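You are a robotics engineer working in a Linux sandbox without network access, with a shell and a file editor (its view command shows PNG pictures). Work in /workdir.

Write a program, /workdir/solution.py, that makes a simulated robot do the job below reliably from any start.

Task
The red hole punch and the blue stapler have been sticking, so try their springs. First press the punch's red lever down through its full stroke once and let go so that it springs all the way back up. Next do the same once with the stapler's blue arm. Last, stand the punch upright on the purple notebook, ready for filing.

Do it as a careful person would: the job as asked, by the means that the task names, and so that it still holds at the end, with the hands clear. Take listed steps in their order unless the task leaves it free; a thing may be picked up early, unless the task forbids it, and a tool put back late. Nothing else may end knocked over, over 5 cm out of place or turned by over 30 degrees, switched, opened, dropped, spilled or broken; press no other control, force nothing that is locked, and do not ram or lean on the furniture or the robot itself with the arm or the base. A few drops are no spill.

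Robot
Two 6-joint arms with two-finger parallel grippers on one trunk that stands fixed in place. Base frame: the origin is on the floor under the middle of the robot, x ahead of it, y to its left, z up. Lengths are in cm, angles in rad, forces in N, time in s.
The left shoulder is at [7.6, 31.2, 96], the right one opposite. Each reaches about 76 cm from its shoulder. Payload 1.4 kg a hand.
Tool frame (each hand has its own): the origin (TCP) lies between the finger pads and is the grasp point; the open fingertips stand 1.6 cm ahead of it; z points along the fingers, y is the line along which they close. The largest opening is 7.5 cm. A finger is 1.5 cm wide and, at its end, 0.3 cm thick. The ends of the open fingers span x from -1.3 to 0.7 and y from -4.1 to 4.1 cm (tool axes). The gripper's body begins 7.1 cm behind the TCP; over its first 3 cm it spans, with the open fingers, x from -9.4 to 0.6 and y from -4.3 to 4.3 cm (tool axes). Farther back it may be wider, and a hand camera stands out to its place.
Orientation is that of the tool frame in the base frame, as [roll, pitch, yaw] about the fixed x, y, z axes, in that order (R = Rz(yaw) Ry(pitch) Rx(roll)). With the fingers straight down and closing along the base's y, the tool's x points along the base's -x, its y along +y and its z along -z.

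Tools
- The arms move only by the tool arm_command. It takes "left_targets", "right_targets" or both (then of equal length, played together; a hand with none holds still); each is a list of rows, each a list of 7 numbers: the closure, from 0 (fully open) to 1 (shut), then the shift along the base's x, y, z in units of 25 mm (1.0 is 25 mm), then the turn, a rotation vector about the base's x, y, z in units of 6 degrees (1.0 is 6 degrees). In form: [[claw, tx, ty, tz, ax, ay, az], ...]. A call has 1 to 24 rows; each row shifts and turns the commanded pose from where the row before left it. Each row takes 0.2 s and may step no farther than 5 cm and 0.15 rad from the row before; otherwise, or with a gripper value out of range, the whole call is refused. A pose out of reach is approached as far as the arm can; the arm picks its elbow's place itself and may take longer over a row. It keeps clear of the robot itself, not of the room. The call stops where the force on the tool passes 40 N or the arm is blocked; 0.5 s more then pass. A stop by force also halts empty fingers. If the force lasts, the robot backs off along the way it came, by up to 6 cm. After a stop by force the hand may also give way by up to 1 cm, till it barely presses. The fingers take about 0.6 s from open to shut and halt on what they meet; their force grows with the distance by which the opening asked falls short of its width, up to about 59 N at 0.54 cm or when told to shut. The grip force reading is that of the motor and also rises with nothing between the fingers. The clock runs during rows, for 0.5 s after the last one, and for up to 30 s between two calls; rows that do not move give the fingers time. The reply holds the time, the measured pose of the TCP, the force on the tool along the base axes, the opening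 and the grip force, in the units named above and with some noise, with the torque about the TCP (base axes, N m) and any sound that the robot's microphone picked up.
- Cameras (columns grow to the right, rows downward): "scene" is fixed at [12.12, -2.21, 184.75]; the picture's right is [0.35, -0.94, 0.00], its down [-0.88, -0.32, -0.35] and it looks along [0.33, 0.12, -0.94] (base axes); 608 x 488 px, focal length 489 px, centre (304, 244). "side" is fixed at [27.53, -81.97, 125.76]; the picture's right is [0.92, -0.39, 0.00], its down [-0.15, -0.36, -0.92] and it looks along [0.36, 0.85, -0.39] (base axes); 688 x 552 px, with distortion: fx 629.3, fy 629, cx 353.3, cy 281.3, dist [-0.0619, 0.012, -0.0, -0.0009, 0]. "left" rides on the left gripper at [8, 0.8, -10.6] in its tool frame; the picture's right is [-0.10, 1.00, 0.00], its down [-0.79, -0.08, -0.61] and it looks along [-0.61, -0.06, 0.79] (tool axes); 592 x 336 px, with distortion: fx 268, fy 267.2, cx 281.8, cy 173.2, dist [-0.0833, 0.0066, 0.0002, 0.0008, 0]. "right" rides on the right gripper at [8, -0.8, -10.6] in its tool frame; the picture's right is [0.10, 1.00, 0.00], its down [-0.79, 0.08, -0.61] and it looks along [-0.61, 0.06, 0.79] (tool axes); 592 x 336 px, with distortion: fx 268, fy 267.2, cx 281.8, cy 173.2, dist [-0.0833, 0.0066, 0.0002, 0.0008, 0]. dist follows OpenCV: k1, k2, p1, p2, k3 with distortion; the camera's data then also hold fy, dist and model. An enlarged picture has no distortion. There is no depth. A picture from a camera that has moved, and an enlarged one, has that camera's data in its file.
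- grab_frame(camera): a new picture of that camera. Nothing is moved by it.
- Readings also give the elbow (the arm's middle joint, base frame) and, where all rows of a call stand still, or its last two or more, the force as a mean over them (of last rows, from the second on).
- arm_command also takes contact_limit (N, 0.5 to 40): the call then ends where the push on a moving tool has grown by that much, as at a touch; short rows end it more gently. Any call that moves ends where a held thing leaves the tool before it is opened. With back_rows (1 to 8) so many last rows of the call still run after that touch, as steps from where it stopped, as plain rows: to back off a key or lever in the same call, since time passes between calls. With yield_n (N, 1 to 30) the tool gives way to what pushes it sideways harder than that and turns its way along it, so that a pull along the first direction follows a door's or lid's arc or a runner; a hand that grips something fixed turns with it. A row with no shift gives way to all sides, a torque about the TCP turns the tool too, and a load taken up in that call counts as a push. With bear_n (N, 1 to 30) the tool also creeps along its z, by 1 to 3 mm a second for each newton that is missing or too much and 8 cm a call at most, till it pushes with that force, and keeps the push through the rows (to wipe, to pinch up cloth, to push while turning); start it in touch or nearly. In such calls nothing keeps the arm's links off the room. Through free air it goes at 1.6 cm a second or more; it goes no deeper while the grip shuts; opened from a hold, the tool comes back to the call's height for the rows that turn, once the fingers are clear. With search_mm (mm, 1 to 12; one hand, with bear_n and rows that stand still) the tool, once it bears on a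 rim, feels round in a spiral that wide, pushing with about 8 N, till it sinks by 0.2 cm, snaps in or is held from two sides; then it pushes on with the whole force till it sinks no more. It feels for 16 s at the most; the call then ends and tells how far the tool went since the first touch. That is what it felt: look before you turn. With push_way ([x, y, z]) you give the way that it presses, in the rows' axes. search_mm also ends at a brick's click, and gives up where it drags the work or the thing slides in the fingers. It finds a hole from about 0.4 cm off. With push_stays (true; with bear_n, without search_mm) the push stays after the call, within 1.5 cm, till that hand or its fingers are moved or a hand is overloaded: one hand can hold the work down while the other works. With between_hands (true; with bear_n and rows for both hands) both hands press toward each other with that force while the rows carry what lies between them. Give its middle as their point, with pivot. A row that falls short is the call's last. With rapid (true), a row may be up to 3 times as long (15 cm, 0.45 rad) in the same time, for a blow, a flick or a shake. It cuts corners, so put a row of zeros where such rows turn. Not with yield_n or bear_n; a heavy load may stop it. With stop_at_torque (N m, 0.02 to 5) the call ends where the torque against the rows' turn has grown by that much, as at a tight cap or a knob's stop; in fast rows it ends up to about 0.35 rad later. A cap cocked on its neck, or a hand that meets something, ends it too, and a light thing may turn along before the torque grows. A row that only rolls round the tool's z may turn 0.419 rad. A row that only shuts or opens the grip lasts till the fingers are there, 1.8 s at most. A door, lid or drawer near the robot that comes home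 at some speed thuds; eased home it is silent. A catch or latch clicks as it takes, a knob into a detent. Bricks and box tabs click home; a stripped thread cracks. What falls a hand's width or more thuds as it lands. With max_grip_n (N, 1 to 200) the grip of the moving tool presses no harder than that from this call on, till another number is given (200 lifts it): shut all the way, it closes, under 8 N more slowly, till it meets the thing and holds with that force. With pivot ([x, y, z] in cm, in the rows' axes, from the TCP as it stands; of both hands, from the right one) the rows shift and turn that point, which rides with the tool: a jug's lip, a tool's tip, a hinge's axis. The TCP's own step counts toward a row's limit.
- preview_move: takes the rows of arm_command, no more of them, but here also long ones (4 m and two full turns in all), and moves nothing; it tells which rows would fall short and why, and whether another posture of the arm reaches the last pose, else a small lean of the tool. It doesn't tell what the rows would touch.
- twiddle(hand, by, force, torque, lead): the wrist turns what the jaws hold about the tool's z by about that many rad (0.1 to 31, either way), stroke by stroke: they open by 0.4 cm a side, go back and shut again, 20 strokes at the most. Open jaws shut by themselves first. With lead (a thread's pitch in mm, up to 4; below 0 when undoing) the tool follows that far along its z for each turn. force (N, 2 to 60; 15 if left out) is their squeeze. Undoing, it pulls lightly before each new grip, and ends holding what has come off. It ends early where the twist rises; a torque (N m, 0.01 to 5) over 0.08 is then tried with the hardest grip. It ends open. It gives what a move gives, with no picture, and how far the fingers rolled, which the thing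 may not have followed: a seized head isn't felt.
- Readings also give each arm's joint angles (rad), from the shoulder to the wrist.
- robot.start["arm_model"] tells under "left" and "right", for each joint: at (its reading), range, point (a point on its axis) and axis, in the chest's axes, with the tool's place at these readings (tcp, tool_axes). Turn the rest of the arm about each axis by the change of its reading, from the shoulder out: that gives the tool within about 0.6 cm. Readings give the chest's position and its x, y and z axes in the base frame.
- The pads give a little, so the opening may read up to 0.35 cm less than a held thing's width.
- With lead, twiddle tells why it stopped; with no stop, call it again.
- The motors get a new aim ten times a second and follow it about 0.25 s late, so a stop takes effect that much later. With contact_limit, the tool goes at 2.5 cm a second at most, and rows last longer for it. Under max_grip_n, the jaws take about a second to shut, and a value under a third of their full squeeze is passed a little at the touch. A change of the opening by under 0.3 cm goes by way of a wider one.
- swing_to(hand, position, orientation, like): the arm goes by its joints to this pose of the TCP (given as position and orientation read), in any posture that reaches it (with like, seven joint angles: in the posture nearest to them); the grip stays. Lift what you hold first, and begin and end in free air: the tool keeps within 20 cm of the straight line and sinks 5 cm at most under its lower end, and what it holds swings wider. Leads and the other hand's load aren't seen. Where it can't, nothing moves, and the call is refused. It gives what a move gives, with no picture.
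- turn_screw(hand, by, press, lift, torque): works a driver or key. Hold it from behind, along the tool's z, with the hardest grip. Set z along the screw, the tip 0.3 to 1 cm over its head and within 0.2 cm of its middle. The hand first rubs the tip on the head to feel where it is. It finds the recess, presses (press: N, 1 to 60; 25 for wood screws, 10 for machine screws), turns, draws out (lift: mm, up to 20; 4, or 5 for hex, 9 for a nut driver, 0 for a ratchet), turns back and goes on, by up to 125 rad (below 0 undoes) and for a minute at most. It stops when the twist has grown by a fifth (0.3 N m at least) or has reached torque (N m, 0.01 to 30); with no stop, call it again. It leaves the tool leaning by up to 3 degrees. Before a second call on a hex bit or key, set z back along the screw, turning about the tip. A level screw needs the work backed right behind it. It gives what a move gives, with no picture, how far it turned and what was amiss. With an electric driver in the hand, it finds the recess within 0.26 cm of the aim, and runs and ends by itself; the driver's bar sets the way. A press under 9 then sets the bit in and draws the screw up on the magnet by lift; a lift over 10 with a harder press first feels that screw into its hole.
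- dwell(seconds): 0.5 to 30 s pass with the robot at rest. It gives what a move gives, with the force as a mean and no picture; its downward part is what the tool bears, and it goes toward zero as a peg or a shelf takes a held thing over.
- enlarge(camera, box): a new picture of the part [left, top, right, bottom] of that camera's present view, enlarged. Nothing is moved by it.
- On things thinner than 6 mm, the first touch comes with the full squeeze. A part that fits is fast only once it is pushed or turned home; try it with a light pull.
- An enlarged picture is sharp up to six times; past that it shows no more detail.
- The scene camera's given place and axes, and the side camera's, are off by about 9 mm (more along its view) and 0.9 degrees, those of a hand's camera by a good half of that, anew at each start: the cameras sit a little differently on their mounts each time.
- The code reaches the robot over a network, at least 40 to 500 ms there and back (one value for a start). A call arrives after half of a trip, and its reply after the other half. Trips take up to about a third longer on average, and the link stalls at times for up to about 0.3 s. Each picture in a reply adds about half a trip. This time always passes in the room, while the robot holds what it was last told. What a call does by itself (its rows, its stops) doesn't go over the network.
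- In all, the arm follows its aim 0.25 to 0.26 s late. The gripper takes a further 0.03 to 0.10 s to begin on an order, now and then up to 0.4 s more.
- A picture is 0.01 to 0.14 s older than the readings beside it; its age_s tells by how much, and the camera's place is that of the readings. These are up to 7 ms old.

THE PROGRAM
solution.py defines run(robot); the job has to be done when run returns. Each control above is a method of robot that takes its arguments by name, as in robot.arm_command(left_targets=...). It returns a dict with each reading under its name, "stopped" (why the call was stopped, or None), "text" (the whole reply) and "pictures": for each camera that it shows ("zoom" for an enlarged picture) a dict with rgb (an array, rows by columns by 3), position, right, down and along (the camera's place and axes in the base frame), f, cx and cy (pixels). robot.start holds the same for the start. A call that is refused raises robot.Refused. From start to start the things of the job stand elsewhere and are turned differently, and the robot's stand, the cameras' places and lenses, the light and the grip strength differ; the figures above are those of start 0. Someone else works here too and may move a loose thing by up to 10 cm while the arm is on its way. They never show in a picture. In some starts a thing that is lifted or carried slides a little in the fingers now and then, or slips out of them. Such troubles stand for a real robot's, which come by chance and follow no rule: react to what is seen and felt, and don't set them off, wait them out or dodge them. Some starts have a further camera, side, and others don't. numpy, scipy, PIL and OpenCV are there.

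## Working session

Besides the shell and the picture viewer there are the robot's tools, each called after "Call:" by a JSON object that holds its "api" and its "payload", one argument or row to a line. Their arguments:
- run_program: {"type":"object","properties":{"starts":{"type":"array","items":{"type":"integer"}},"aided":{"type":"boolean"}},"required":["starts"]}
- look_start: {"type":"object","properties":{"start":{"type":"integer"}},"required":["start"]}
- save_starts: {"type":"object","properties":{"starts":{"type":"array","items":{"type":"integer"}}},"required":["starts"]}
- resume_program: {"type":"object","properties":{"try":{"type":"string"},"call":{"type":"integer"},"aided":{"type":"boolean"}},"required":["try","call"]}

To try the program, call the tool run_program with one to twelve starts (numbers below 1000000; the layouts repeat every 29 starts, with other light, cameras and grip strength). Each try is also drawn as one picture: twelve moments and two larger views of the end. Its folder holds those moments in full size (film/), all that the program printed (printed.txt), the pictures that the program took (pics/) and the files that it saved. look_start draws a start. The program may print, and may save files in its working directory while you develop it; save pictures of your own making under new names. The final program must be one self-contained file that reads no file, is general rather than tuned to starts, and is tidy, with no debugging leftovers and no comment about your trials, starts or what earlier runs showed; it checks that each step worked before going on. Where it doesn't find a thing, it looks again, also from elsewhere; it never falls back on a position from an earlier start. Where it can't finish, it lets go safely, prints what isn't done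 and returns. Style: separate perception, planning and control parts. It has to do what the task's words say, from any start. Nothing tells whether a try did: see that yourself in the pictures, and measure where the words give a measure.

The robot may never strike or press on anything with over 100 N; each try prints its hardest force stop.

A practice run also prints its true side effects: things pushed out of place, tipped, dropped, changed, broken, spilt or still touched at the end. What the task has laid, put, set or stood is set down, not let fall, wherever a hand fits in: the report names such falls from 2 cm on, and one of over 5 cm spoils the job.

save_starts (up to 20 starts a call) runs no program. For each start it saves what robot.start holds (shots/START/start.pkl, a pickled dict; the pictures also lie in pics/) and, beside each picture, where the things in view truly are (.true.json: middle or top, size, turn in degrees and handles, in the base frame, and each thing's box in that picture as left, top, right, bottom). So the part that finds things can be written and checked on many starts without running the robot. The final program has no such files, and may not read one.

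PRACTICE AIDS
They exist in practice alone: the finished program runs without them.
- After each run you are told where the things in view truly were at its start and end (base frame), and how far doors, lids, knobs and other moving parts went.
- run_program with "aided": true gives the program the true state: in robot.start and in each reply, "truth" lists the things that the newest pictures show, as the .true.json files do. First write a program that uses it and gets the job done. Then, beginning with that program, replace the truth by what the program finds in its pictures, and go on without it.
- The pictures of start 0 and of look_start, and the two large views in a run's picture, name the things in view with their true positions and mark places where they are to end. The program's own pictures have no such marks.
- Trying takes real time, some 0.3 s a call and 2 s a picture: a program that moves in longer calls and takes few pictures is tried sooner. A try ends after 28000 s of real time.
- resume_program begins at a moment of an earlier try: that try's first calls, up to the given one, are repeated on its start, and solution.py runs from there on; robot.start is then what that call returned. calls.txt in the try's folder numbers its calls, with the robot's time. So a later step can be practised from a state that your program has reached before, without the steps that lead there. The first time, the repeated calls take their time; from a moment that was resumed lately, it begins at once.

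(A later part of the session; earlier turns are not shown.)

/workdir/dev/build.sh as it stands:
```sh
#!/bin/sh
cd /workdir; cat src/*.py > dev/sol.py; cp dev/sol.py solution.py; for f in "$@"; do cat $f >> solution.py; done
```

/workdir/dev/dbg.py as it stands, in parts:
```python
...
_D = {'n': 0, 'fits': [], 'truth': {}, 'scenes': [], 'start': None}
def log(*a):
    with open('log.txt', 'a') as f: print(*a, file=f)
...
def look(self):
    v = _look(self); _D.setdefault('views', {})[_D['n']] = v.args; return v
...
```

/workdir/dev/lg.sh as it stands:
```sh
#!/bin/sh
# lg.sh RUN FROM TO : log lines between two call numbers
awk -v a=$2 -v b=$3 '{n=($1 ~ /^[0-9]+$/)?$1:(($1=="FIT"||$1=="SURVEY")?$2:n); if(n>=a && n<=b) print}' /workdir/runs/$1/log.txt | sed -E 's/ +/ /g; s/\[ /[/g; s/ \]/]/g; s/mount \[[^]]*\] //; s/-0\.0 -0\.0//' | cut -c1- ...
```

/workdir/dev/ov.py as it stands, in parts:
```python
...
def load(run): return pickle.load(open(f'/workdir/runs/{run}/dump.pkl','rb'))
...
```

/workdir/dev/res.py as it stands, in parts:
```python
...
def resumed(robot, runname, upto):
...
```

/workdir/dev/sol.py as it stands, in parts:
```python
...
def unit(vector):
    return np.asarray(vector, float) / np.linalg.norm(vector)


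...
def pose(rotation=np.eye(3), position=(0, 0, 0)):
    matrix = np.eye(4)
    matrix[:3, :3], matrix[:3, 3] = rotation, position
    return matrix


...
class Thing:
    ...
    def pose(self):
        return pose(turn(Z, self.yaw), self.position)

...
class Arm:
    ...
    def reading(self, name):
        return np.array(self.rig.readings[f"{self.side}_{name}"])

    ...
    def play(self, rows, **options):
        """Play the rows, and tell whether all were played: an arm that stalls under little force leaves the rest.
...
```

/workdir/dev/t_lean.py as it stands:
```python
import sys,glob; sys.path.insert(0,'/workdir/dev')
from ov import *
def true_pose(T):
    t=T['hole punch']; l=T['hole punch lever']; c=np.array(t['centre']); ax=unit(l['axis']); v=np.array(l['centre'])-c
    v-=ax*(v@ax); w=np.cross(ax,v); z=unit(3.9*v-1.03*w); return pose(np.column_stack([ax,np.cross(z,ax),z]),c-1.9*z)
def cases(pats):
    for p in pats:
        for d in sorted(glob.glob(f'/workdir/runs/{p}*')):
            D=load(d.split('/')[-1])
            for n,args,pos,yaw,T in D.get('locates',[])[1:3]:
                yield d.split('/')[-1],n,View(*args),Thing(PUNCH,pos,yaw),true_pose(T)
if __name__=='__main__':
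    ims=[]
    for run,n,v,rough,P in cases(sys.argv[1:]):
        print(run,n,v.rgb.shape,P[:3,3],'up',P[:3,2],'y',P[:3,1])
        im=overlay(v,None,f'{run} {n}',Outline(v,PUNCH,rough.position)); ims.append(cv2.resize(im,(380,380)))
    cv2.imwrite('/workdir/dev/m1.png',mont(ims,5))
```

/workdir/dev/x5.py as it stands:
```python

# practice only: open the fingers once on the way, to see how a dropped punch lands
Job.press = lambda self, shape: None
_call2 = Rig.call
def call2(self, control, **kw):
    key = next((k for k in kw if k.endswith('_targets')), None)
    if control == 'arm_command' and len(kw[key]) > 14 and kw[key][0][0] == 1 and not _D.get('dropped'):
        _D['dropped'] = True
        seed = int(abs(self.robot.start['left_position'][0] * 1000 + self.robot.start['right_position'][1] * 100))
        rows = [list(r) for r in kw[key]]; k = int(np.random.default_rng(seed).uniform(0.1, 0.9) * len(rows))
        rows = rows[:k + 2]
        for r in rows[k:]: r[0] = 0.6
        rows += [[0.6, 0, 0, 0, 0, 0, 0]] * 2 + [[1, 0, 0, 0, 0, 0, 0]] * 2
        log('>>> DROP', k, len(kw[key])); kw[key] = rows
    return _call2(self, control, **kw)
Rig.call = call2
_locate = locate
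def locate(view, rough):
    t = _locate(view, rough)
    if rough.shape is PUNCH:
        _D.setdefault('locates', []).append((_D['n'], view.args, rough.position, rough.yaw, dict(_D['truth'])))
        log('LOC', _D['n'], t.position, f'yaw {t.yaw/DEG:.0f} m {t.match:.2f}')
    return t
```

View /workdir/dev/m1.png

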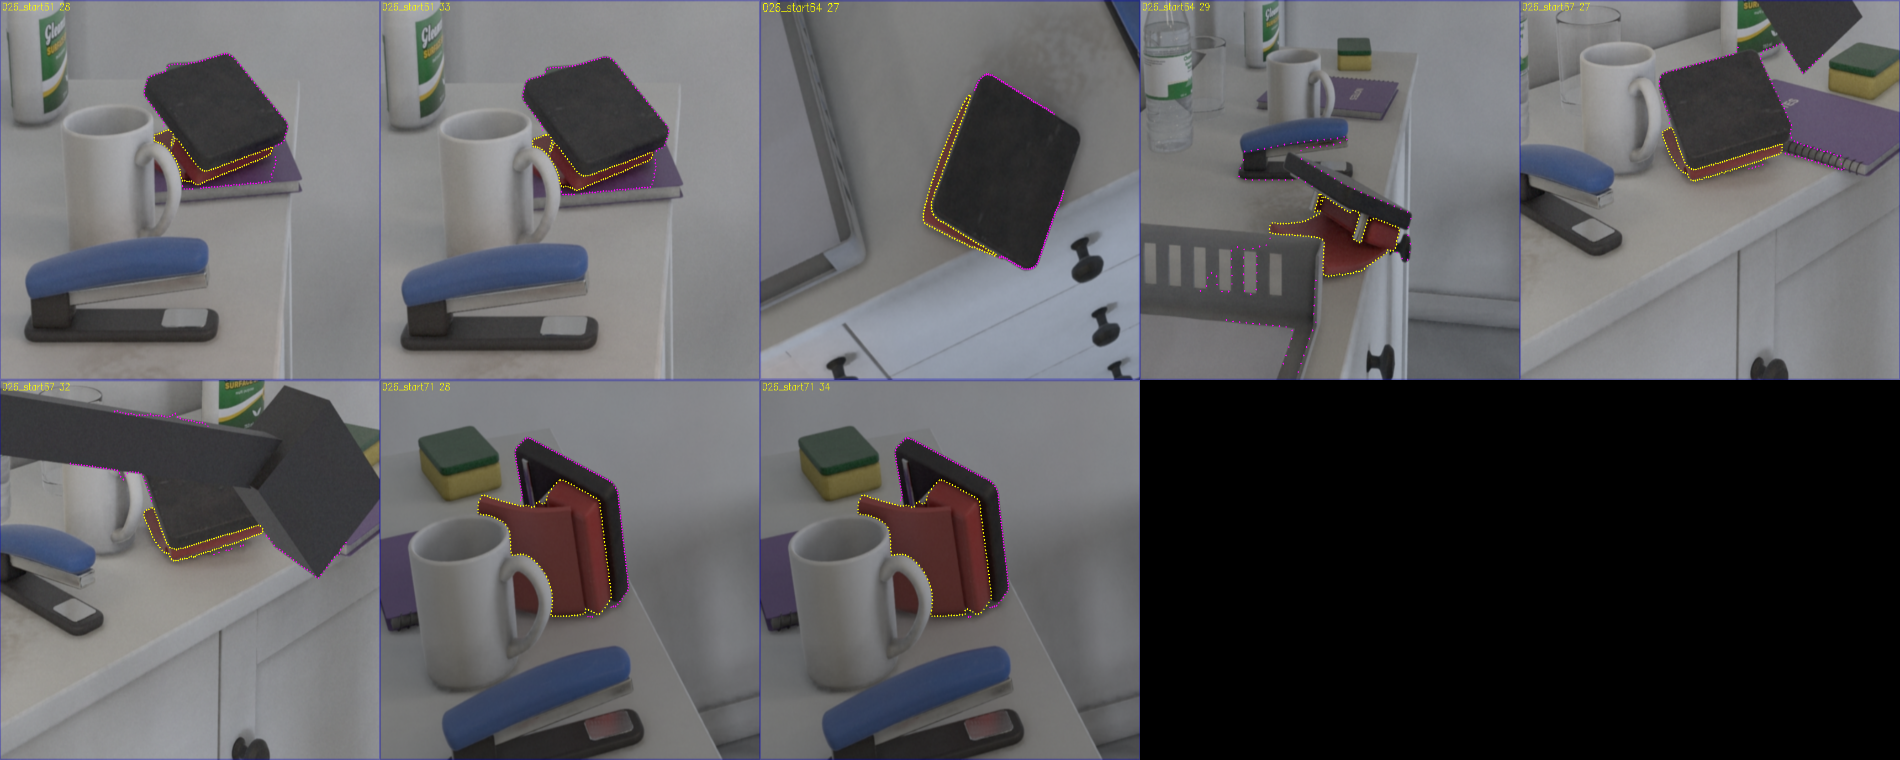

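```bash
cd /workdir
sh dev/build.sh dev/dbg.py
```

```text
(no output)
```

Call:
{"api": "run_program", "payload": {
  "starts": [87,88,89,90,91,92,94,95,97,99,100,101],
  "aided": true
}}

```text
start 87: the program ran to its end; ended at 149 s after 100 calls; force stops 0; side effects: none; picture: runs/027_start87/film.png
truly, at the start (base frame, cm): hole punch lever middle [55.7, 20.6, 85.8], turned to -0.0 degrees (shut 0.0, open 16.0); stapler arm middle [59.1, 5.0, 84.1], turned to -0.0 degrees (shut 0.0, open 9.0); hole punch middle [56.6, 20.1, 81.9], turned -120.0 degrees; notebook middle [63.3, -27.9, 80.6], turned 0.0 degrees; sponge middle [58.7, -45.0, 81.6]; mug middle [60.7, -8.0, 84.7], turned 150.0 degrees; spray bottle middle [76.7, -43.0, 93.5], turned -90.0 degrees; spray bottle trigger middle [76.7, -39.3, 102.5], turned to -0.0 degrees (shut 0.0, open 20.0); stapler middle [59.0, 5.0, 81.6], turned 0.0 degrees; tumbler middle [78.7, -15.0, 84.6], turned 0.0 degrees
truly, at the end (base frame, cm): hole punch lever middle [63.0, -26.1, 87.1], turned to -0.0 degrees (shut 0.0, open 16.0); stapler arm middle [59.1, 5.0, 84.1], turned to -0.0 degrees (shut 0.0, open 9.0); hole punch middle [63.4, -27.1, 83.2], turned -154.0 degrees; notebook middle [63.3, -27.9, 80.6], turned 0.0 degrees; sponge middle [58.7, -45.0, 81.6]
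truly, parts that move: hole punch lever turns from 0 (shut) to 16 (open) degrees: -0 at the start, -0 to 16 on the way, -0 at the end; stapler arm turns from 0 (shut) to 9 (open) degrees: -0 at the start, -0 to 9 on the way, -0 at the end; spray bottle trigger turns from 0 (shut) to 20 (open) degrees: -0 at the start, -0 to -0 on the way, -0 at the end; top sideboard drawer slides from 0 (shut) to 308 (open) mm: 0 at the start, 0 to 0 on the way, 0 at the end
Trying again: the hole punch is not to be seen where it was
Trying again: the hole punch is not to be seen where it was
Done.

start 88: the program ran to its end; ended at 151 s after 94 calls; force stops 0; side effects: none; picture: runs/027_start88/film.png
truly, at the start (base frame, cm): hole punch lever middle [62.8, 20.5, 85.8], turned to -0.0 degrees (shut 0.0, open 16.0); stapler arm middle [59.1, 10.0, 84.1], turned to -0.0 degrees (shut 0.0, open 9.0); hole punch middle [62.6, 21.5, 81.9], turned 10.0 degrees; notebook middle [60.7, -21.8, 80.6], turned 174.0 degrees; sponge middle [58.7, -40.0, 81.6]; mug middle [60.7, -3.0, 84.7], turned 150.0 degrees; spray bottle middle [76.7, -38.0, 93.5], turned -90.0 degrees; spray bottle trigger middle [76.7, -34.3, 102.5], turned to -0.0 degrees (shut 0.0, open 20.0); stapler middle [59.0, 10.0, 81.6], turned 0.0 degrees; tumbler middle [78.7, -10.0, 84.6], turned 0.0 degrees
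truly, at the end (base frame, cm): hole punch lever middle [59.3, -23.3, 87.1], turned to -0.0 degrees (shut 0.0, open 16.0); stapler arm middle [59.1, 10.0, 84.1], turned to -0.0 degrees (shut 0.0, open 9.0); hole punch middle [60.0, -22.5, 83.2], turned -41.0 degrees; notebook middle [60.7, -21.8, 80.6], turned 174.0 degrees; sponge middle [58.7, -40.0, 81.6]
truly, parts that move: hole punch lever turns from 0 (shut) to 16 (open) degrees: -0 at the start, -0 to 16 on the way, -0 at the end; stapler arm turns from 0 (shut) to 9 (open) degrees: -0 at the start, -0 to 9 on the way, -0 at the end; spray bottle trigger turns from 0 (shut) to 20 (open) degrees: -0 at the start, -0 to -0 on the way, -0 at the end; top sideboard drawer slides from 0 (shut) to 308 (open) mm: 0 at the start, 0 to 0 on the way, 0 at the end
Done.

start 89: the program ran to its end; ended at 48 s after 30 calls; force stops 0; side effects: none; picture: runs/027_start89/film.png
truly, at the start (base frame, cm): hole punch lever middle [67.4, 23.5, 85.8], turned to -0.0 degrees (shut 0.0, open 16.0); stapler arm middle [64.1, 10.0, 84.1], turned to -0.0 degrees (shut 0.0, open 9.0); hole punch middle [66.7, 22.7, 81.9], turned 137.0 degrees; notebook middle [65.5, -23.1, 80.6], turned 89.0 degrees; sponge middle [63.7, -40.0, 81.6]; mug middle [65.7, -3.0, 84.7], turned 150.0 degrees; spray bottle middle [81.7, -38.0, 93.5], turned -90.0 degrees; spray bottle trigger middle [81.7, -34.3, 102.5], turned to -0.0 degrees (shut 0.0, open 20.0)
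truly, at the end (base frame, cm): hole punch lever middle [71.1, 28.6, 85.8], turned to -0.0 degrees (shut 0.0, open 16.0); stapler arm middle [64.1, 10.0, 84.1], turned to -0.0 degrees (shut 0.0, open 9.0); hole punch middle [70.4, 27.8, 81.9], turned 137.0 degrees; notebook middle [65.5, -23.1, 80.6], turned 89.0 degrees
truly, parts that move: hole punch lever turns from 0 (shut) to 16 (open) degrees: -0 at the start, -0 to -0 on the way, -0 at the end; stapler arm turns from 0 (shut) to 9 (open) degrees: -0 at the start, -0 to -0 on the way, -0 at the end; spray bottle trigger turns from 0 (shut) to 20 (open) degrees: -0 at the start, -0 to -0 on the way, -0 at the end; top sideboard drawer slides from 0 (shut) to 308 (open) mm: 0 at the start, 0 to 0 on the way, 0 at the end
Trying again: the hole punch is not to be seen where it was
Trying again: cannot reach the hole punch
Trying again: cannot reach the hole punch
Trying again: cannot reach the hole punch
Trying again: cannot reach the hole punch
Not done (cannot reach the hole punch): press the punch's lever; press the stapler's arm; stand the punch on the notebook

start 90: the program ran to its end; ended at 128 s after 87 calls; force stops 0; side effects: none; picture: runs/027_start90/film.png
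truly, at the start (base frame, cm): hole punch lever middle [52.8, 27.8, 85.8], turned to -0.0 degrees (shut 0.0, open 16.0); stapler arm middle [59.1, 10.0, 84.1], turned to -0.0 degrees (shut 0.0, open 9.0); hole punch middle [53.4, 26.9, 81.9], turned -147.0 degrees; notebook middle [57.3, -21.0, 80.6], turned 101.0 degrees; sponge middle [58.7, -40.0, 81.6]; mug middle [60.7, -3.0, 84.7], turned 150.0 degrees; spray bottle middle [76.7, -38.0, 93.5], turned -90.0 degrees; spray bottle trigger middle [76.7, -34.3, 102.5], turned to -0.0 degrees (shut 0.0, open 20.0); tumbler middle [78.7, -10.0, 84.6], turned 0.0 degrees
truly, at the end (base frame, cm): hole punch lever middle [57.8, -18.4, 87.1], turned to -0.0 degrees (shut 0.0, open 16.0); stapler arm middle [59.1, 10.0, 84.1], turned to -0.0 degrees (shut 0.0, open 9.0); hole punch middle [58.4, -19.3, 83.2], turned -141.0 degrees; notebook middle [57.3, -21.0, 80.6], turned 101.0 degrees; sponge middle [58.7, -40.0, 81.6]
truly, parts that move: hole punch lever turns from 0 (shut) to 16 (open) degrees: -0 at the start, -0 to 16 on the way, -0 at the end; stapler arm turns from 0 (shut) to 9 (open) degrees: -0 at the start, -0 to 9 on the way, -0 at the end; spray bottle trigger turns from 0 (shut) to 20 (open) degrees: -0 at the start, -0 to -0 on the way, -0 at the end; top sideboard drawer slides from 0 (shut) to 308 (open) mm: 0 at the start, 0 to 0 on the way, 0 at the end
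Done.

start 91: the program ran to its end; ended at 120 s after 94 calls; force stops 0; side effects: none; picture: runs/027_start91/film.png
truly, at the start (base frame, cm): hole punch lever middle [56.3, 24.2, 85.8], turned to -0.0 degrees (shut 0.0, open 16.0); stapler arm middle [59.1, 10.0, 84.1], turned to -0.0 degrees (shut 0.0, open 9.0); hole punch middle [56.1, 25.2, 81.9], turned 10.0 degrees; notebook middle [58.5, -21.6, 80.6], turned 106.0 degrees; sponge middle [58.7, -40.0, 81.6]; mug middle [60.7, -3.0, 84.7], turned 150.0 degrees; spray bottle middle [76.7, -38.0, 93.5], turned -90.0 degrees; spray bottle trigger middle [76.7, -34.3, 102.5], turned to -0.0 degrees (shut 0.0, open 20.0); tumbler middle [78.7, -10.0, 84.6], turned 0.0 degrees
truly, at the end (base frame, cm): hole punch lever middle [57.5, -21.7, 87.1], turned to -0.0 degrees (shut 0.0, open 16.0); stapler arm middle [59.1, 10.0, 84.1], turned to -0.0 degrees (shut 0.0, open 9.0); hole punch middle [58.5, -21.2, 83.2], turned -61.0 degrees; notebook middle [58.5, -21.6, 80.6], turned 106.0 degrees; sponge middle [58.7, -40.0, 81.6]
truly, parts that move: hole punch lever turns from 0 (shut) to 16 (open) degrees: -0 at the start, -0 to 16 on the way, -0 at the end; stapler arm turns from 0 (shut) to 9 (open) degrees: -0 at the start, -0 to 9 on the way, -0 at the end; spray bottle trigger turns from 0 (shut) to 20 (open) degrees: -0 at the start, -0 to -0 on the way, -0 at the end; top sideboard drawer slides from 0 (shut) to 308 (open) mm: 0 at the start, 0 to 0 on the way, 0 at the end
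Done.

start 92: the program ran to its end; ended at 153 s after 91 calls; force stops 0; side effects: none; picture: runs/027_start92/film.png
truly, at the start (base frame, cm): hole punch lever middle [61.0, 32.4, 85.8], turned to -0.0 degrees (shut 0.0, open 16.0); stapler arm middle [64.1, 15.0, 84.1], turned to -0.0 degrees (shut 0.0, open 9.0); hole punch middle [61.5, 31.5, 81.9], turned -152.0 degrees; notebook middle [61.0, -16.8, 80.6], turned -79.0 degrees; sponge middle [63.7, -35.0, 81.6]; mug middle [65.7, 2.0, 84.7], turned 150.0 degrees; spray bottle middle [81.7, -33.0, 93.5], turned -90.0 degrees; spray bottle trigger middle [81.7, -29.3, 102.5], turned to -0.0 degrees (shut 0.0, open 20.0)
truly, at the end (base frame, cm): hole punch lever middle [61.7, -14.5, 87.1], turned to -0.0 degrees (shut 0.0, open 16.0); stapler arm middle [64.1, 15.0, 84.1], turned to -0.0 degrees (shut 0.0, open 9.0); hole punch middle [61.7, -15.6, 83.2], turned -177.0 degrees; notebook middle [61.0, -16.8, 80.6], turned -79.0 degrees
truly, parts that move: hole punch lever turns from 0 (shut) to 16 (open) degrees: -0 at the start, -0 to 16 on the way, -0 at the end; stapler arm turns from 0 (shut) to 9 (open) degrees: -0 at the start, -0 to 9 on the way, -0 at the end; spray bottle trigger turns from 0 (shut) to 20 (open) degrees: -0 at the start, -0 to -0 on the way, -0 at the end; top sideboard drawer slides from 0 (shut) to 308 (open) mm: 0 at the start, 0 to 0 on the way, 0 at the end
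Done.

start 94: the program ran to its end; ended at 166 s after 125 calls; force stops 0; side effects: none; picture: runs/027_start94/film.png
truly, at the start (base frame, cm): hole punch lever middle [68.3, 25.0, 85.8], turned to -0.0 degrees (shut 0.0, open 16.0); stapler arm middle [64.1, 5.0, 84.1], turned to -0.0 degrees (shut 0.0, open 9.0); hole punch middle [69.2, 24.6, 81.9], turned -115.0 degrees; notebook middle [66.0, -27.0, 80.6], turned 0.0 degrees
truly, at the end (base frame, cm): hole punch lever middle [68.2, 25.1, 85.8], turned to -0.0 degrees (shut 0.0, open 16.0); stapler arm middle [64.1, 5.0, 84.1], turned to -0.0 degrees (shut 0.0, open 9.0); hole punch middle [69.1, 24.6, 81.9], turned -114.0 degrees; notebook middle [66.0, -27.0, 80.6], turned 0.0 degrees
truly, parts that move: hole punch lever turns from 0 (shut) to 16 (open) degrees: -0 at the start, -0 to 3.9 on the way, -0 at the end; stapler arm turns from 0 (shut) to 9 (open) degrees: -0 at the start, -0 to -0 on the way, -0 at the end; top sideboard drawer slides from 0 (shut) to 308 (open) mm: 0 at the start, 0 to 0 on the way, 0 at the end
Trying again: the fingers came off the hole punch
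Trying again: the fingers came off the hole punch
Trying again: the fingers came off the hole punch
Trying again: the fingers came off the hole punch
Trying again: the fingers came off the hole punch
Not done (the fingers came off the hole punch): press the punch's lever; press the stapler's arm; stand the punch on the notebook

start 95: the program ran to its end; ended at 155 s after 111 calls; force stops 0; side effects: none; picture: runs/027_start95/film.png
truly, at the start (base frame, cm): hole punch lever middle [62.5, 26.8, 85.8], turned to -0.0 degrees (shut 0.0, open 16.0); stapler arm middle [59.1, 10.0, 84.1], turned to -0.0 degrees (shut 0.0, open 9.0); hole punch middle [63.4, 27.3, 81.9], turned -61.0 degrees; notebook middle [55.2, -22.3, 80.6], turned 102.0 degrees; sponge middle [58.7, -40.0, 81.6]; mug middle [60.7, -3.0, 84.7], turned 150.0 degrees; spray bottle middle [76.7, -38.0, 93.5], turned -90.0 degrees; spray bottle trigger middle [76.7, -34.3, 102.5], turned to -0.0 degrees (shut 0.0, open 20.0); stapler middle [59.0, 10.0, 81.6], turned 0.0 degrees; tumbler middle [78.7, -10.0, 84.6], turned 0.0 degrees
truly, at the end (base frame, cm): hole punch lever middle [53.9, -21.9, 87.1], turned to -0.0 degrees (shut 0.0, open 16.0); stapler arm middle [59.1, 10.0, 84.1], turned to -0.0 degrees (shut 0.0, open 9.0); hole punch middle [54.7, -22.4, 83.2], turned -121.0 degrees; notebook middle [55.2, -22.3, 80.6], turned 102.0 degrees; sponge middle [58.7, -40.0, 81.6]
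truly, parts that move: hole punch lever turns from 0 (shut) to 16 (open) degrees: -0 at the start, -0 to 16 on the way, -0 at the end; stapler arm turns from 0 (shut) to 9 (open) degrees: -0 at the start, -0 to 9 on the way, -0 at the end; spray bottle trigger turns from 0 (shut) to 20 (open) degrees: -0 at the start, -0 to -0 on the way, -0 at the end; top sideboard drawer slides from 0 (shut) to 308 (open) mm: 0 at the start, 0 to 0 on the way, 0 at the end
Trying again: the hole punch is not to be seen where it was
Done.

start 97: the program ran to its end; ended at 152 s after 91 calls; force stops 0; side effects: none; picture: runs/027_start97/film.png
truly, at the start (base frame, cm): hole punch lever middle [66.6, 16.7, 85.8], turned to -0.0 degrees (shut 0.0, open 16.0); stapler arm middle [59.1, 5.0, 84.1], turned to -0.0 degrees (shut 0.0, open 9.0); hole punch middle [66.7, 17.7, 81.9], turned -7.0 degrees; notebook middle [59.8, -25.1, 80.6], turned 100.0 degrees; sponge middle [58.7, -45.0, 81.6]; mug middle [60.7, -8.0, 84.7], turned 150.0 degrees; spray bottle middle [76.7, -43.0, 93.5], turned -90.0 degrees; spray bottle trigger middle [76.7, -39.3, 102.5], turned to -0.0 degrees (shut 0.0, open 20.0); stapler middle [59.0, 5.0, 81.6], turned 0.0 degrees; tumbler middle [78.7, -15.0, 84.6], turned 0.0 degrees
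truly, at the end (base frame, cm): hole punch lever middle [58.8, -25.1, 87.1], turned to -0.0 degrees (shut 0.0, open 16.0); stapler arm middle [59.1, 5.0, 84.1], turned to -0.0 degrees (shut 0.0, open 9.0); hole punch middle [59.5, -24.3, 83.2], turned -44.0 degrees; notebook middle [59.8, -25.1, 80.6], turned 99.0 degrees; sponge middle [58.7, -45.0, 81.6]
truly, parts that move: hole punch lever turns from 0 (shut) to 16 (open) degrees: -0 at the start, -0 to 16 on the way, -0 at the end; stapler arm turns from 0 (shut) to 9 (open) degrees: -0 at the start, -0 to 9 on the way, -0 at the end; spray bottle trigger turns from 0 (shut) to 20 (open) degrees: -0 at the start, -0 to -0 on the way, -0 at the end; top sideboard drawer slides from 0 (shut) to 308 (open) mm: 0 at the start, 0 to 0 on the way, 0 at the end
Done.

start 99: the program ran to its end; ended at 136 s after 90 calls; force stops 0; side effects: hole punch tipped; hole punch was dropped, not set down; hole punch was let fall 8 cm into its place; picture: runs/027_start99/film.png
truly, at the start (base frame, cm): hole punch lever middle [51.6, 25.4, 85.8], turned to -0.0 degrees (shut 0.0, open 16.0); stapler arm middle [59.1, 10.0, 84.1], turned to -0.0 degrees (shut 0.0, open 9.0); hole punch middle [51.4, 24.4, 81.9], turned 169.0 degrees; notebook middle [58.0, -22.8, 80.6], turned 98.0 degrees; sponge middle [58.7, -40.0, 81.6]; mug middle [60.7, -3.0, 84.7], turned 150.0 degrees; spray bottle middle [76.7, -38.0, 93.5], turned -90.0 degrees; spray bottle trigger middle [76.7, -34.3, 102.5], turned to -0.0 degrees (shut 0.0, open 20.0); tumbler middle [78.7, -10.0, 84.6], turned 0.0 degrees
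truly, at the end (base frame, cm): hole punch lever middle [51.0, 16.2, 80.7], turned to -0.0 degrees (shut 0.0, open 16.0); stapler arm middle [59.1, 10.0, 84.1], turned to -0.0 degrees (shut 0.0, open 9.0); hole punch middle [49.3, 18.3, 83.7], turned -143.0 degrees; notebook middle [58.0, -22.8, 80.6], turned 98.0 degrees; sponge middle [58.7, -40.0, 81.6]
truly, parts that move: hole punch lever turns from 0 (shut) to 16 (open) degrees: -0 at the start, -0 to 16 on the way, -0 at the end; stapler arm turns from 0 (shut) to 9 (open) degrees: -0 at the start, -0 to 9 on the way, -0 at the end; spray bottle trigger turns from 0 (shut) to 20 (open) degrees: -0 at the start, -0 to -0 on the way, -0 at the end; top sideboard drawer slides from 0 (shut) to 308 (open) mm: 0 at the start, 0 to 0 on the way, 0 at the end
Trying again: the left arm stopped: stopped in row 6 (left hand): the held thing left the tool; the commanded pose is now the measured one
Not done (cannot find the hole punch): stand the punch on the notebook

start 100: the program ran to its end; ended at 144 s after 91 calls; force stops 0; side effects: none; picture: runs/027_start100/film.png
truly, at the start (base frame, cm): hole punch lever middle [53.3, 20.4, 85.8], turned to -0.0 degrees (shut 0.0, open 16.0); stapler arm middle [59.1, 10.0, 84.1], turned to -0.0 degrees (shut 0.0, open 9.0); hole punch middle [54.3, 20.7, 81.9], turned -71.0 degrees; notebook middle [58.6, -19.4, 80.6], turned -87.0 degrees; sponge middle [58.7, -40.0, 81.6]; mug middle [60.7, -3.0, 84.7], turned 150.0 degrees; spray bottle middle [76.7, -38.0, 93.5], turned -90.0 degrees; spray bottle trigger middle [76.7, -34.3, 102.5], turned to -0.0 degrees (shut 0.0, open 20.0); tumbler middle [78.7, -10.0, 84.6], turned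 0.0 degrees
truly, at the end (base frame, cm): hole punch lever middle [57.0, -19.5, 87.1], turned to -0.0 degrees (shut 0.0, open 16.0); stapler arm middle [59.1, 10.0, 84.1], turned to -0.0 degrees (shut 0.0, open 9.0); hole punch middle [57.9, -20.0, 83.2], turned -121.0 degrees; notebook middle [58.6, -19.4, 80.6], turned -86.0 degrees; sponge middle [58.7, -40.0, 81.6]
truly, parts that move: hole punch lever turns from 0 (shut) to 16 (open) degrees: -0 at the start, -0 to 16 on the way, -0 at the end; stapler arm turns from 0 (shut) to 9 (open) degrees: -0 at the start, -0 to 9 on the way, -0 at the end; spray bottle trigger turns from 0 (shut) to 20 (open) degrees: -0 at the start, -0 to -0 on the way, -0 at the end; top sideboard drawer slides from 0 (shut) to 308 (open) mm: 0 at the start, 0 to 0 on the way, 0 at the end
Done.

start 101: the program ran to its end; ended at 135 s after 91 calls; force stops 0; side effects: none; picture: runs/027_start101/film.png
truly, at the start (base frame, cm): hole punch lever middle [58.0, 27.6, 85.8], turned to -0.0 degrees (shut 0.0, open 16.0); stapler arm middle [59.1, 10.0, 84.1], turned to -0.0 degrees (shut 0.0, open 9.0); hole punch middle [58.4, 28.5, 81.9], turned -24.0 degrees; notebook middle [57.9, -20.7, 80.6], turned 92.0 degrees; sponge middle [58.7, -40.0, 81.6]; mug middle [60.7, -3.0, 84.7], turned 150.0 degrees; spray bottle middle [76.7, -38.0, 93.5], turned -90.0 degrees; tumbler middle [78.7, -10.0, 84.6], turned 0.0 degrees
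truly, at the end (base frame, cm): hole punch lever middle [56.6, -21.1, 87.1], turned to -0.0 degrees (shut 0.0, open 16.0); stapler arm middle [59.1, 10.0, 84.1], turned to -0.0 degrees (shut 0.0, open 9.0); hole punch middle [57.6, -20.9, 83.2], turned -82.0 degrees; notebook middle [57.9, -20.7, 80.6], turned 92.0 degrees; sponge middle [58.7, -40.0, 81.6]
truly, parts that move: hole punch lever turns from 0 (shut) to 16 (open) degrees: -0 at the start, -0 to 16 on the way, -0 at the end; stapler arm turns from 0 (shut) to 9 (open) degrees: -0 at the start, -0 to 9 on the way, -0 at the end; top sideboard drawer slides from 0 (shut) to 308 (open) mm: 0 at the start, 0 to 0 on the way, 0 at the end; spray bottle trigger turns from 0 (shut) to 20 (open) degrees: -0 at the start, -0 to -0 on the way, -0 at the end
Done.
```

```bash
cd /workdir && python3 dev/sum.py 027; head -48 runs/027_start94/log.txt | cut -c1-200
```

```text
027_start87 left s70 0.00 | >>> Trying again: the hole punch is not to be seen where it was | left s70 0.00 | >>> Trying again: the hole punch is not to be seen where it was | left s65 0.00 | P16.0@13.4N/19.1#31 | left s60 0.00 | S9.0@6.9N/11.2#55 | right d44/m0/n final [ 64.75 -26.96 81.29] yaw -150 h 16.3 | >>> Done.
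027_start88 left s55 0.00 | P16.0@16.1N/16.2#24 | left s65 0.00 | S9.0@5.3N/10.8#48 | left d-90/m45/u final [ 61. -20.74 81.3 ] yaw -40 h 16.2 | tilt47#72 | >>> Done.
027_start89 left s50 -0.64 | >>> Trying again: the hole punch is not to be seen where it was | >>> Trying again: cannot reach the hole punch | >>> Trying again: cannot reach the hole punch | >>> Trying again: cannot reach the hole punch | >>> Trying again: cannot reach the hole punch | >>> Not done (cannot reach the hole punch): press the punch's lever; press the stapler's arm; stand the punch 
027_start90 left s75 0.00 | P16.0@17.1N/17.7#23 | left s65 0.00 | S9.0@6.5N/12.4#45 | left d44/m10/n final [ 57.14 -20.14 81.27] yaw -140 h 16.3 | tilt16#69 | tilt12#73 | >>> Done.
027_start91 left s65 0.00 | P16.0@17.5N/17.5#23 | left s65 0.00 | S9.0@6.4N/9.5#45 | right d-44/m10/n final [ 58.27 -20.83 81.29] yaw -60 h 16.3 | tilt14#72 | >>> Done.
027_start92 left s60 0.00 | P16.0@17.2N/17.2#23 | left s60 0.00 | S9.0@7.6N/12.6#46 | left d59/m10/n final [ 61.55 -15.53 81.27] yaw 180 h 16.2 | tilt16#71 | >>> Done.
027_start94 left s50 0.00 | >>> Trying again: the fingers came off the hole punch | left s55 0.57 | >>> Trying again: the fingers came off the hole punch | left s50 0.00 | >>> Trying again: the fingers came off the hole punch | left s55 0.57 | >>> Trying again: the fingers came off the hole punch | left s50 0.00 | >>> Trying again: the fingers came off the hole punch | left s45 0.00 | >>> Not done (the fingers came off the hole punch): press the punch's lever; press the stapler's arm; stand th
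027_start95 left s60 0.00 | >>> Trying again: the hole punch is not to be seen where it was | left s65 0.00 | P16.0@13.5N/17.8#37 | left s65 0.00 | S9.0@6.4N/11.4#61 | right d0/m0/n final [ 56.08 -21.35 81.28] yaw -120 h 16.4 | >>> Done.
027_start97 left s55 -0.57 | P16.0@14.7N/17.9#23 | left s60 0.00 | S9.0@5.9N/11.1#47 | left d-90/m35/u final [ 59.77 -24.39 81.33] yaw -40 h 16.2 | tilt37#71 | >>> Done.
027_start99 left s75 0.00 | P16.0@15.2N/17.6#22 | left s65 0.00 | S9.0@4.9N/11.6#46 | left d75/m35/n final [ 58.87 -21.52 81.28] yaw 160 h 16.2 | >>> Trying again: the left arm stopped: stopped in row 6 (left hand): the held thing left the tool; the comman | >>> Not done (cannot find the hole punch): stand the punch on the notebook
027_start100 left s75 0.00 | P16.0@15.2N/18.6#22 | left s65 0.00 | S9.0@5.3N/13.1#45 | right d0/m0/n final [ 58.68 -19.82 81.34] yaw -120 h 16.4 | >>> Done.
027_start101 left s65 0.00 | P16.0@14.2N/17.3#22 | left s65 0.00 | S9.0@3.8N/11.6#47 | left d-44/m0/u final [ 57.61 -21. 81.32] yaw -80 h 16.3 | >>> Done.
  1 l swing -> [ 22.04  52.1  100.01] F [ 1.2 -1.4 -0.9] w 7.49 sl75 P[69.2, 24.6, 81.9] y-115 t0 -0.0 -0.0 
  2 r swing -> [ 22.08 -52.16 100.01] F [ 2.3 -2.5  1.7] w 7.49 sl75 P[69.2, 24.6, 81.9] y-115 t0 -0.0 -0.0 
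SURVEY 4 hole punch [69.23 27.27 80.02] y-116 m0.96; stapler [63.6   7.27 80.01] y-91 m0.95; notebook [ 65.54 -24.96  80.03] y179 m0.99; off [0. 0. 0.] front [ 0.01 50.79]
PLAN left slope 50 y_z 0.00
  5 l swing -> [56.58 27.22 92.41] F [-7.6 -0.2 -0.9] w 7.49 sl50 P[69.2, 24.6, 81.9] y-115 t0 -0.0 -0.0 
FIT 6 hole punch [70.43 25.45 80.07] yaw -111.9 ang 0.0 skew [-0.76  0.14  1.  ] m 0.80 c 63 mount [-0.44  0.23  0.31] d [ 1.2  -1.82  0.05] ERR [1.23 0.85 0.07] 3.1
  7 l [0. 0. 0.] -> [56.85 27.22 92.4 ] F [-1.2 -0.5  0.7] w 0.0 sl50 P[69.2, 24.6, 81.9] y-115 t0 -0.0 -0.0 
  8 l [10.05 -0.74 -0.67] -> [67.01 26.67 92.06] F [-0.2  0.3  0.1] w 0.0 sl49 P[69.2, 24.6, 81.9] y-115 t0 -0.0 -0.0 
FIT 9 hole punch [69.73 24.2  80.32] yaw -110.5 ang 0.0 skew [-1.56  1.02  1.32] m 0.96 c 52 mount [-0.44  0.23  0.31] d [-0.71 -1.25  0.25] ERR [ 0.53 -0.4   0.32] 4.5
  10 l [-0.6 -0.8 -0.2] -> [65.98 26.18 89.82] F [ 9.8 -0.1  0.3] w 0.0 sl52 P[69.2, 24.6, 81.9] y-115 t0 -0.0 -0.0 
  11 l [ 0.16 -0.72 -0.2 ] -> [66.23 25.44 90.36] F [-5.   0.8 -2. ] w 0.0 sl51 P[69.2, 24.6, 81.9] y-115 t0 -0.0 -0.0 
  12 l [-0.03 -0.2  -0.8 ] -> [66.31 25.24 89.71] F [ 8.6 -0.2  0.9] w 0.0 sl51 P[69.2, 24.6, 81.9] y-115 t0 -0.0 -0.0 
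  13 l [-0.09 -0.06 -0.8 ] -> [66.53 25.08 89.13] F [ 9.1 -0.4  1.7] w 0.0 sl50 P[69.2, 24.6, 81.9] y-115 t0 -0.0 -0.0 
FIT 14 hole punch [69.55 24.06 80.24] yaw -110.7 ang 0.0 skew [-1.78  1.82  1.53] m 0.93 c 43 mount [-0.44  0.23  0.31] d [-0.17 -0.14 -0.08] ERR [ 0.35 -0.54  0.24] 4.3
  15 l [-0.97  0.19 -2.79] -> [66.76 25.1  88.88] F [-1.8  0.3  2.3] w 0.0 sl50 P[69.2, 24.6, 81.9] y-115 t0 -0.0 -0.0 
  16 l [-0.55  0.09 -1.79] -> [67.07 24.99 88.63] F [-9.7  0.9  1.8] w 0.0 sl50 P[69.2, 24.6, 81.9] y-115 t0 0.6 -0.0 
  17 l [-0.54 -0.03 -1.79] -> [67.52 24.73 88.14] F [-9.8  1.2  4.9] w 0.0 sl49 P[69.2, 24.6, 81.9] y-115 t0 3.3 -0.0 
  18 l [ 0.08 -0.22 -1.14] -> [68.37 24.44 87.9 ] F [-3.   0.1  6.4] w 0.0 sl48 P[69.2, 24.6, 81.9] y-115 t0 1.9 -0.0 
  19 l [ 2.54  1.46 11.35] -> [66.86 26.22 92.09] F [-4.1  0.3 -3.9] w 0.0 sl49 P[69.2, 24.6, 81.9] y-115 t0 -0.0 -0.0 
>>> Trying again: the fingers came off the hole punch
  20 l [0.   0.   4.41] -> [66.95 26.29 98.35] F [-8.3  0.3 -1.6] w 0.0 sl47 P[69.2, 24.6, 81.9] y-115 t0 -0.0 -0.0 
  21 l swing -> [ 22.19  52.41 100.14] F [3.3 3.7 3.4] w 0.0 sl75 P[69.2, 24.6, 81.9] y-115 t0 -0.0 -0.0 
  22 l [0. 0. 0.] -> [22.09 52.12 99.95] F [1.6 2.2 1.7] w 7.49 sl75 P[69.2, 24.6, 81.9] y-115 t0 -0.0 -0.0 
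SURVEY 24 hole punch [70.42 25.46 80.02] y-116 m0.96; stapler [64.8   5.46 80.01] y-91 m0.95; notebook [ 66.75 -26.78  80.03] y179 m0.98; off [ 1.2  -1.82  0.  ] front [ 0.01 50.79]
PLAN left slope 55 y_z 0.57
  25 l swing -> [62.17 29.58 95.88] F [-10.1   0.3  -2.1] w 7.49 sl55 P[69.2, 24.6, 81.9] y-115 t0 -0.0 -0.0 
FIT 26 hole punch [69.21 25.08 79.63] yaw -112.1 ang 0.0 skew [-0.59  2.94  0.03] m 0.97 c 21 mount [-0.44  0.08  0.27] d [-1.21 -0.38 -0.39] ERR [ 0.01  0.48 -0.37] 2.9
  27 l [0. 0. 0.] -> [62.25 29.71 95.8 ] F [-4.5 -0.4 -0.8] w 0.0 sl55 P[69.2, 24.6, 81.9] y-115 t0 -0.0 -0.0 
  28 l [ 3.54 -3.57 -4.43] -> [65.55 26.38 91.16] F [-9.8  2.5  0. ] w 0.0 sl53 P[69.2, 24.6, 81.9] y-115 t0 -0.0 -0.0 
FIT 29 hole punch [69.16 24.35 79.99] yaw -111.9 ang 0.0 skew [-0.86  3.16  0.47] m 0.98 c 14 mount [-0.44  0.08  0.27] d [-0.05 -0.74  0.36] ERR [-0.04 -0.25 -0.01] 3.1
  30 l [ 0.1  -0.69 -0.2 ] -> [65.82 25.73 91.1 ] F [-7.4  1.8 -0.2] w 0.0 sl52 P[69.2, 24.6, 81.9] y-115 t0 -0.0 -0.0 
  31 l [-0.1  -0.24 -0.8 ] -> [66.01 25.39 90.91] F [1.6 0.1 2.4] w 0.0 sl52 P[69.2, 24.6, 81.9] y-115 t0 -0.0 -0.0 
  32 l [-0.24  0.   -0.8 ] -> [65.62 25.39 89.74] F [1.9 0.1 1.3] w 0.0 sl52 P[69.2, 24.6, 81.9] y-115 t0 -0.0 -0.0 
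  33 l [ 0.04  0.   -0.8 ] -> [65.75 25.38 89.29] F [1.  0.2 2.3] w 0.0 sl52 P[69.2, 24.6, 81.9] y-115 t0 -0.0 -0.0 
  34 l [-0.06  0.01 -0.8 ] -> [66.02 25.38 88.95] F [ 1.5 -0.3  2.9] w 0.0 sl51 P[69.2, 24.6, 81.9] y-115 t0 -0.0 -0.0 
FIT 35 hole punch [69.15 24.29 80.1 ] yaw -111.7 ang 0.0 skew [-0.9   2.93  0.63] m 0.99 c 14 mount [-0.44  0.08  0.27] d [-0.01 -0.06  0.11] ERR [-0.05 -0.31  0.1 ] 3.3
  36 l [-0.64  0.21 -1.16] -> [66.07 25.52 88.87] F [ 2.3 -0.9  4. ] w 0.0 sl51 P[69.2, 24.6, 81.9] y-115 t0 -0.0 -0.0 
  37 l [-0.69  0.27 -1.63] -> [66.2  25.44 88.69] F [0.2 0.2 4.2] w 0.0 sl51 P[69.2, 24.6, 81.9] y-115 t0 -0.0 -0.0 
  38 l [-0.66  0.05 -1.7 ] -> [66.51 25.37 88.34] F [-0.4 -1.1  6.4] w 0.0 sl50 P[69.2, 24.6, 81.9] y-115 t0 1.9 -0.0 
  39 l [-0.04 -0.01 -0.97] -> [67.12 25.21 88.06] F [-1.7 -0.9  6.3] w 0.0 sl49 P[69.2, 24.6, 81.9] y-115 t0 2.3 -0.0 
  40 l [ 2.23  0.24 10.76] -> [65.63 25.97 91.74] F [ 8.8 -2.1 -0.9] w 0.0 sl53 P[69.2, 24.6, 81.9] y-115 t0 -0.0 -0.0 
>>> Trying again: the fingers came off the hole punch
  41 l [0.   0.   4.76] -> [65.77 26.01 96.34] F [-0.2 -0.4 -2.6] w 0.0 sl53 P[69.2, 24.6, 81.9] y-115 t0 -0.0 -0.0 
  42 l swing -> [22.16 52.26 99.97] F [3.5 4.8 2.9] w 0.0 sl75 P[69.2, 24.6, 81.9] y-115 t0 -0.0 -0.0 
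  43 l [0. 0. 0.] -> [22.08 52.06 99.95] F [1.2 1.  0.2] w 7.49 sl75 P[69.2, 24.6, 81.9] y-115 t0 -0.0 -0.0 
SURVEY 45 hole punch [69.81 25.28 80.02] y-116 m0.96; stapler [64.19  5.26 80.01] y-91 m0.95; notebook [ 66.14 -26.97  80.03] y179 m0.98; off [ 0.6  -2.01  0.  ] front [ 0.01 50.79]
PLAN left slope 50 y_z 0.00
  46 l swing -> [57.27 25.64 92.37] F [-9.2  0.5 -1.6] w 7.49 sl50 P[69.2, 24.6, 81.9] y-115 t0 -0.0 -0.0 
```

```bash
cd /workdir && sh dev/lg.sh 027_start99 54 80 230
```

```text
FIT 54 stapler [59.28 10.18 80.] yaw -87.4 ang -0.2 skew [2.72 1.86 0.76] m 0.97 c 21 d [0.16 0.52 -0.27] ERR [0.28 0.18 -0.] 2.6
FIT 54 stapler [59.34 10.16 80.15] yaw -87.5 ang 0.2 skew [2.56 1.41 0.79] m 0.97 c 26 d [0.22 0.51 -0.12] ERR [0.34 0.16 0.15] 2.5
 55 l swing -> [22.21 52.36 100.02] F [3.5 3. 2.9] w 7.45 sl74 P[51.4, 24.4, 81.9] y169 t0  
SURVEY 57 hole punch [51.44 24.59 79.99] y170 m0.99; stapler [59.25 10.64 80.] y-89 m0.97; notebook [58.87 -21.52 79.98] y99 m0.98; off [0.25 0.26 0.] front [-0.01 47.21]
PLAN left d75/m35/n final [58.87 -21.52 81.28] yaw 160 h 16.2
 58 l swing -> [41.12 30.46 95.65] F [2.8 2.7 0.7] w 7.45 sl37 P[51.4, 24.4, 81.9] y169 t0  
FIT 59 hole punch [52.01 24.96 79.84] yaw 169.3 ang -0.0 skew [1.27 2.49 1.19] m 0.98 c 12 d [0.57 0.37 -0.15] ERR [0.61 0.56 -0.16] 0.3
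 60 l [0. 0. 0.] -> [41.1 30.42 95.62] F [2.4 2. 0.8] w 5.35 sl37 P[51.4, 24.4, 81.9] y169 t0  
 61 l [2.74 -0.29 -5.] -> [43.88 30.31 91.08] F [0.1 1.3 3.] w 5.35 sl34 P[51.4, 24.4, 81.9] y169 t0  
FIT 62 hole punch [52.08 24.75 80.07] yaw 169.6 ang -0.0 skew [0.8 2.08 1.41] m 0.97 c 14 d [0.07 -0.21 0.23] ERR [0.68 0.35 0.07] 0.6
 63 l [2.06 -1.03 -1.87] -> [45.22 28.9 88.54] F [-4.6 -0.2 1.] w 5.35 sl36 P[51.4, 24.4, 81.9] y169 t0  
 64 l [0.72 0.38 0.67] -> [46.29 29.28 89.56] F [-2.7 -0.4 -0.9] w 5.35 sl35 P[51.4, 24.4, 81.9] y169 t0  
 65 l [-0.35 0. -0.35] -> [46.32 29.35 89.55] F [0.2 -0.4 0.2] w 5.35 sl35 P[51.4, 24.4, 81.9] y169 t0  
 66 l [-0.38 -0.07 -0.34] -> [45.83 29.29 89.04] F [0.5 0.3 0.7] w 5.35 sl35 P[51.4, 24.4, 81.9] y169 t0  
FIT 67 hole punch [52.03 24.78 80.21] yaw 169.6 ang -0.0 skew [0.79 1.82 1.43] m 0.97 c 16 d [-0.05 0.03 0.13] ERR [0.63 0.38 0.21] 0.6
 68 l [2.97 -0.81 -2.] -> [48.25 28.52 86.65] F [-3.7 0.5 3.6] w 5.35 sl36 P[51.4, 24.4, 81.9] y169 t0  
 69 l [0.55 -0.04 0.39] -> [48.89 28.48 87.17] F [-4.5 -0.1 -1.1] w 5.35 sl35 P[51.4, 24.4, 81.9] y169 t0  
 70 l [0. 0. 0.] -> [49.64 28.3 88.11] F [-2.6 0.4 0.7] w 2.4 sl33 P[51.6, 24.3, 82.5] y169 t6 (far_down -1 side 6)  
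 71 l [1.78 -1.34 10.26] -> [49.66 27.45 94.13] F [1.2 1.2 -7.] w 0.92 sl41 P[49.7, 25.3, 86.6] y-174 t38 (far_down 16 side 35)  
 72 l [0. 0. 0.] -> [49.61 27.46 94.1] F [-1. -0.3 -7.] w 0.91 sl41 P[49.6, 25.3, 86.5] y-174 t38 (far_down 16 side 35)  
 73 l [-0.94 1.14 9.02] -> [50.12 28.18 106.74] F [0.3 0.1 -0.1] w 0.0 sl-5 P[49.3, 18.3, 83.7] y-143 t153 (far_down 153 side 0)  : the held thing left the tool; the commanded pose is now the 
 74 l [0. 0. 0.] -> [50.12 28.18 106.74] F [-0.1 -0.3 -0.1] w 5.4 sl-5 P[49.3, 18.3, 83.7] y-143 t153 (far_down 153 side 0)  
 75 l [0. 0. -0.3] -> [50.09 28.2 106.81] F [-0.7 -0.6 1.9] w 5.4 sl-5 P[49.3, 18.3, 83.7] y-143 t153 (far_down 153 side 0)  
 76 l [-5.8 2.81 3.25] -> [44.53 30.97 109.69] F [3.4 0.9 -0.2] w 5.4 sl-5 P[49.3, 18.3, 83.7] y-143 t153 (far_down 153 side 0)  
>>> Trying again: the left arm stopped: stopped in row 6 (left hand): the held thing left the tool; the commanded pose is now the measured one
 77 l swing -> [21.97 51.9 99.8] F [0.2 -0.8 -0.1] w 5.4 sl75 P[49.3, 18.3, 83.7] y-143 t153 (far_down 153 side 0)  
 78 l [0. 0. 0.] -> [21.99 51.89 99.81] F [-0.1 -0.5 -1.1] w 7.5 sl75 P[49.3, 18.3, 83.7] y-143 t153 (far_down 153 side 0)  
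```

```bash
cd /workdir && cat dev/res.py && cat > dev/x4.py <<'E'
CASE = ('027_start99', 72)
def rel(a):
    T = _D['truth']; t = T['hole punch']; l = T['hole punch lever']; c = np.array(t['centre']); ax = np.array(l['axis']); v = np.array(l['centre']) - c
    v -= ax * (v @ ax); w = np.cross(ax, v); z = unit(3.9 * v + 1.03 * (-w)); y = np.cross(z, ax)
    R = np.column_stack([ax, y, z]); P = pose(R, c - 1.9 * z); H = np.linalg.inv(P) @ a.pose
    log('   REL tcp', H[:3, 3], 'fingers', H[:3, 2], 'normal', H[:3, 1], 'grip', a.reading('finger_force'))
def experiment(robot):
    job = resumed(robot, *CASE[:2]); a = job.arms['left']; rel(a)
    D = pickle.load(open(f'/workdir/runs/{CASE[0]}/dump.pkl', 'rb'))
    rows = np.array([m for m in D['moves'] if m[0] == 73][0][3]['left_targets']); log(rows)
    try:
        a.look()
        for row in rows: a.play([[1, 0, 0, 0, *row[4:]]]); rel(a); a.look()
        for row in rows: a.play([[1, *row[1:4], 0, 0, 0]]); rel(a)
    except Setback as e: log(e)
E
sh dev/build.sh dev/dbg.py dev/res.py dev/x4.py
```

```text
# ---- resume harness
import re as _re
def resumed(robot, runname, upto):
    D = pickle.load(open(f'/workdir/runs/{runname}/dump.pkl', 'rb'))
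    now = dict(robot.start); merged = {**D['start'], **now, 'pictures': D['start']['pictures']}
    class Proxy:
        start = merged
        def __getattr__(self, k): return getattr(robot, k)
    px = Proxy(); px.start = D['start']; job = Job(px); job.rig.readings.update({k: v for k, v in now.items()})
    _D['n'] = upto; _D['start'] = D['start']; _D['truth'].update({t['name']: t for t in now.get('truth', [])})
    for n, c, sd, kw, r, st in D['moves']:
        if n > upto: break
        arm = job.arms[sd]
        job.rig.readings.update({f'{sd}_{k}': v for k, v in r.items()})
        if c == 'swing_to': arm.command = pose(Rotation.from_euler('xyz', kw['orientation']).as_matrix(), kw['position'])
        else:
            for row in np.array(kw[sd + '_targets']):
                arm.command = pose(Rotation.from_rotvec(row[4:] * ROW_TURN).as_matrix() @ arm.command[:3, :3], arm.command[:3, 3] + row[1:4] * 2.5); arm.closure = row[0]
        if st: arm.command = arm.pose
    return job
def run(robot):
    try: experiment(robot)
    except Exception as e: log(traceback.format_exc()); _print("CRASH", repr(e))
    finally: _D.pop('pic', None); pickle.dump(_D, open('dump.pkl', 'wb'))
```

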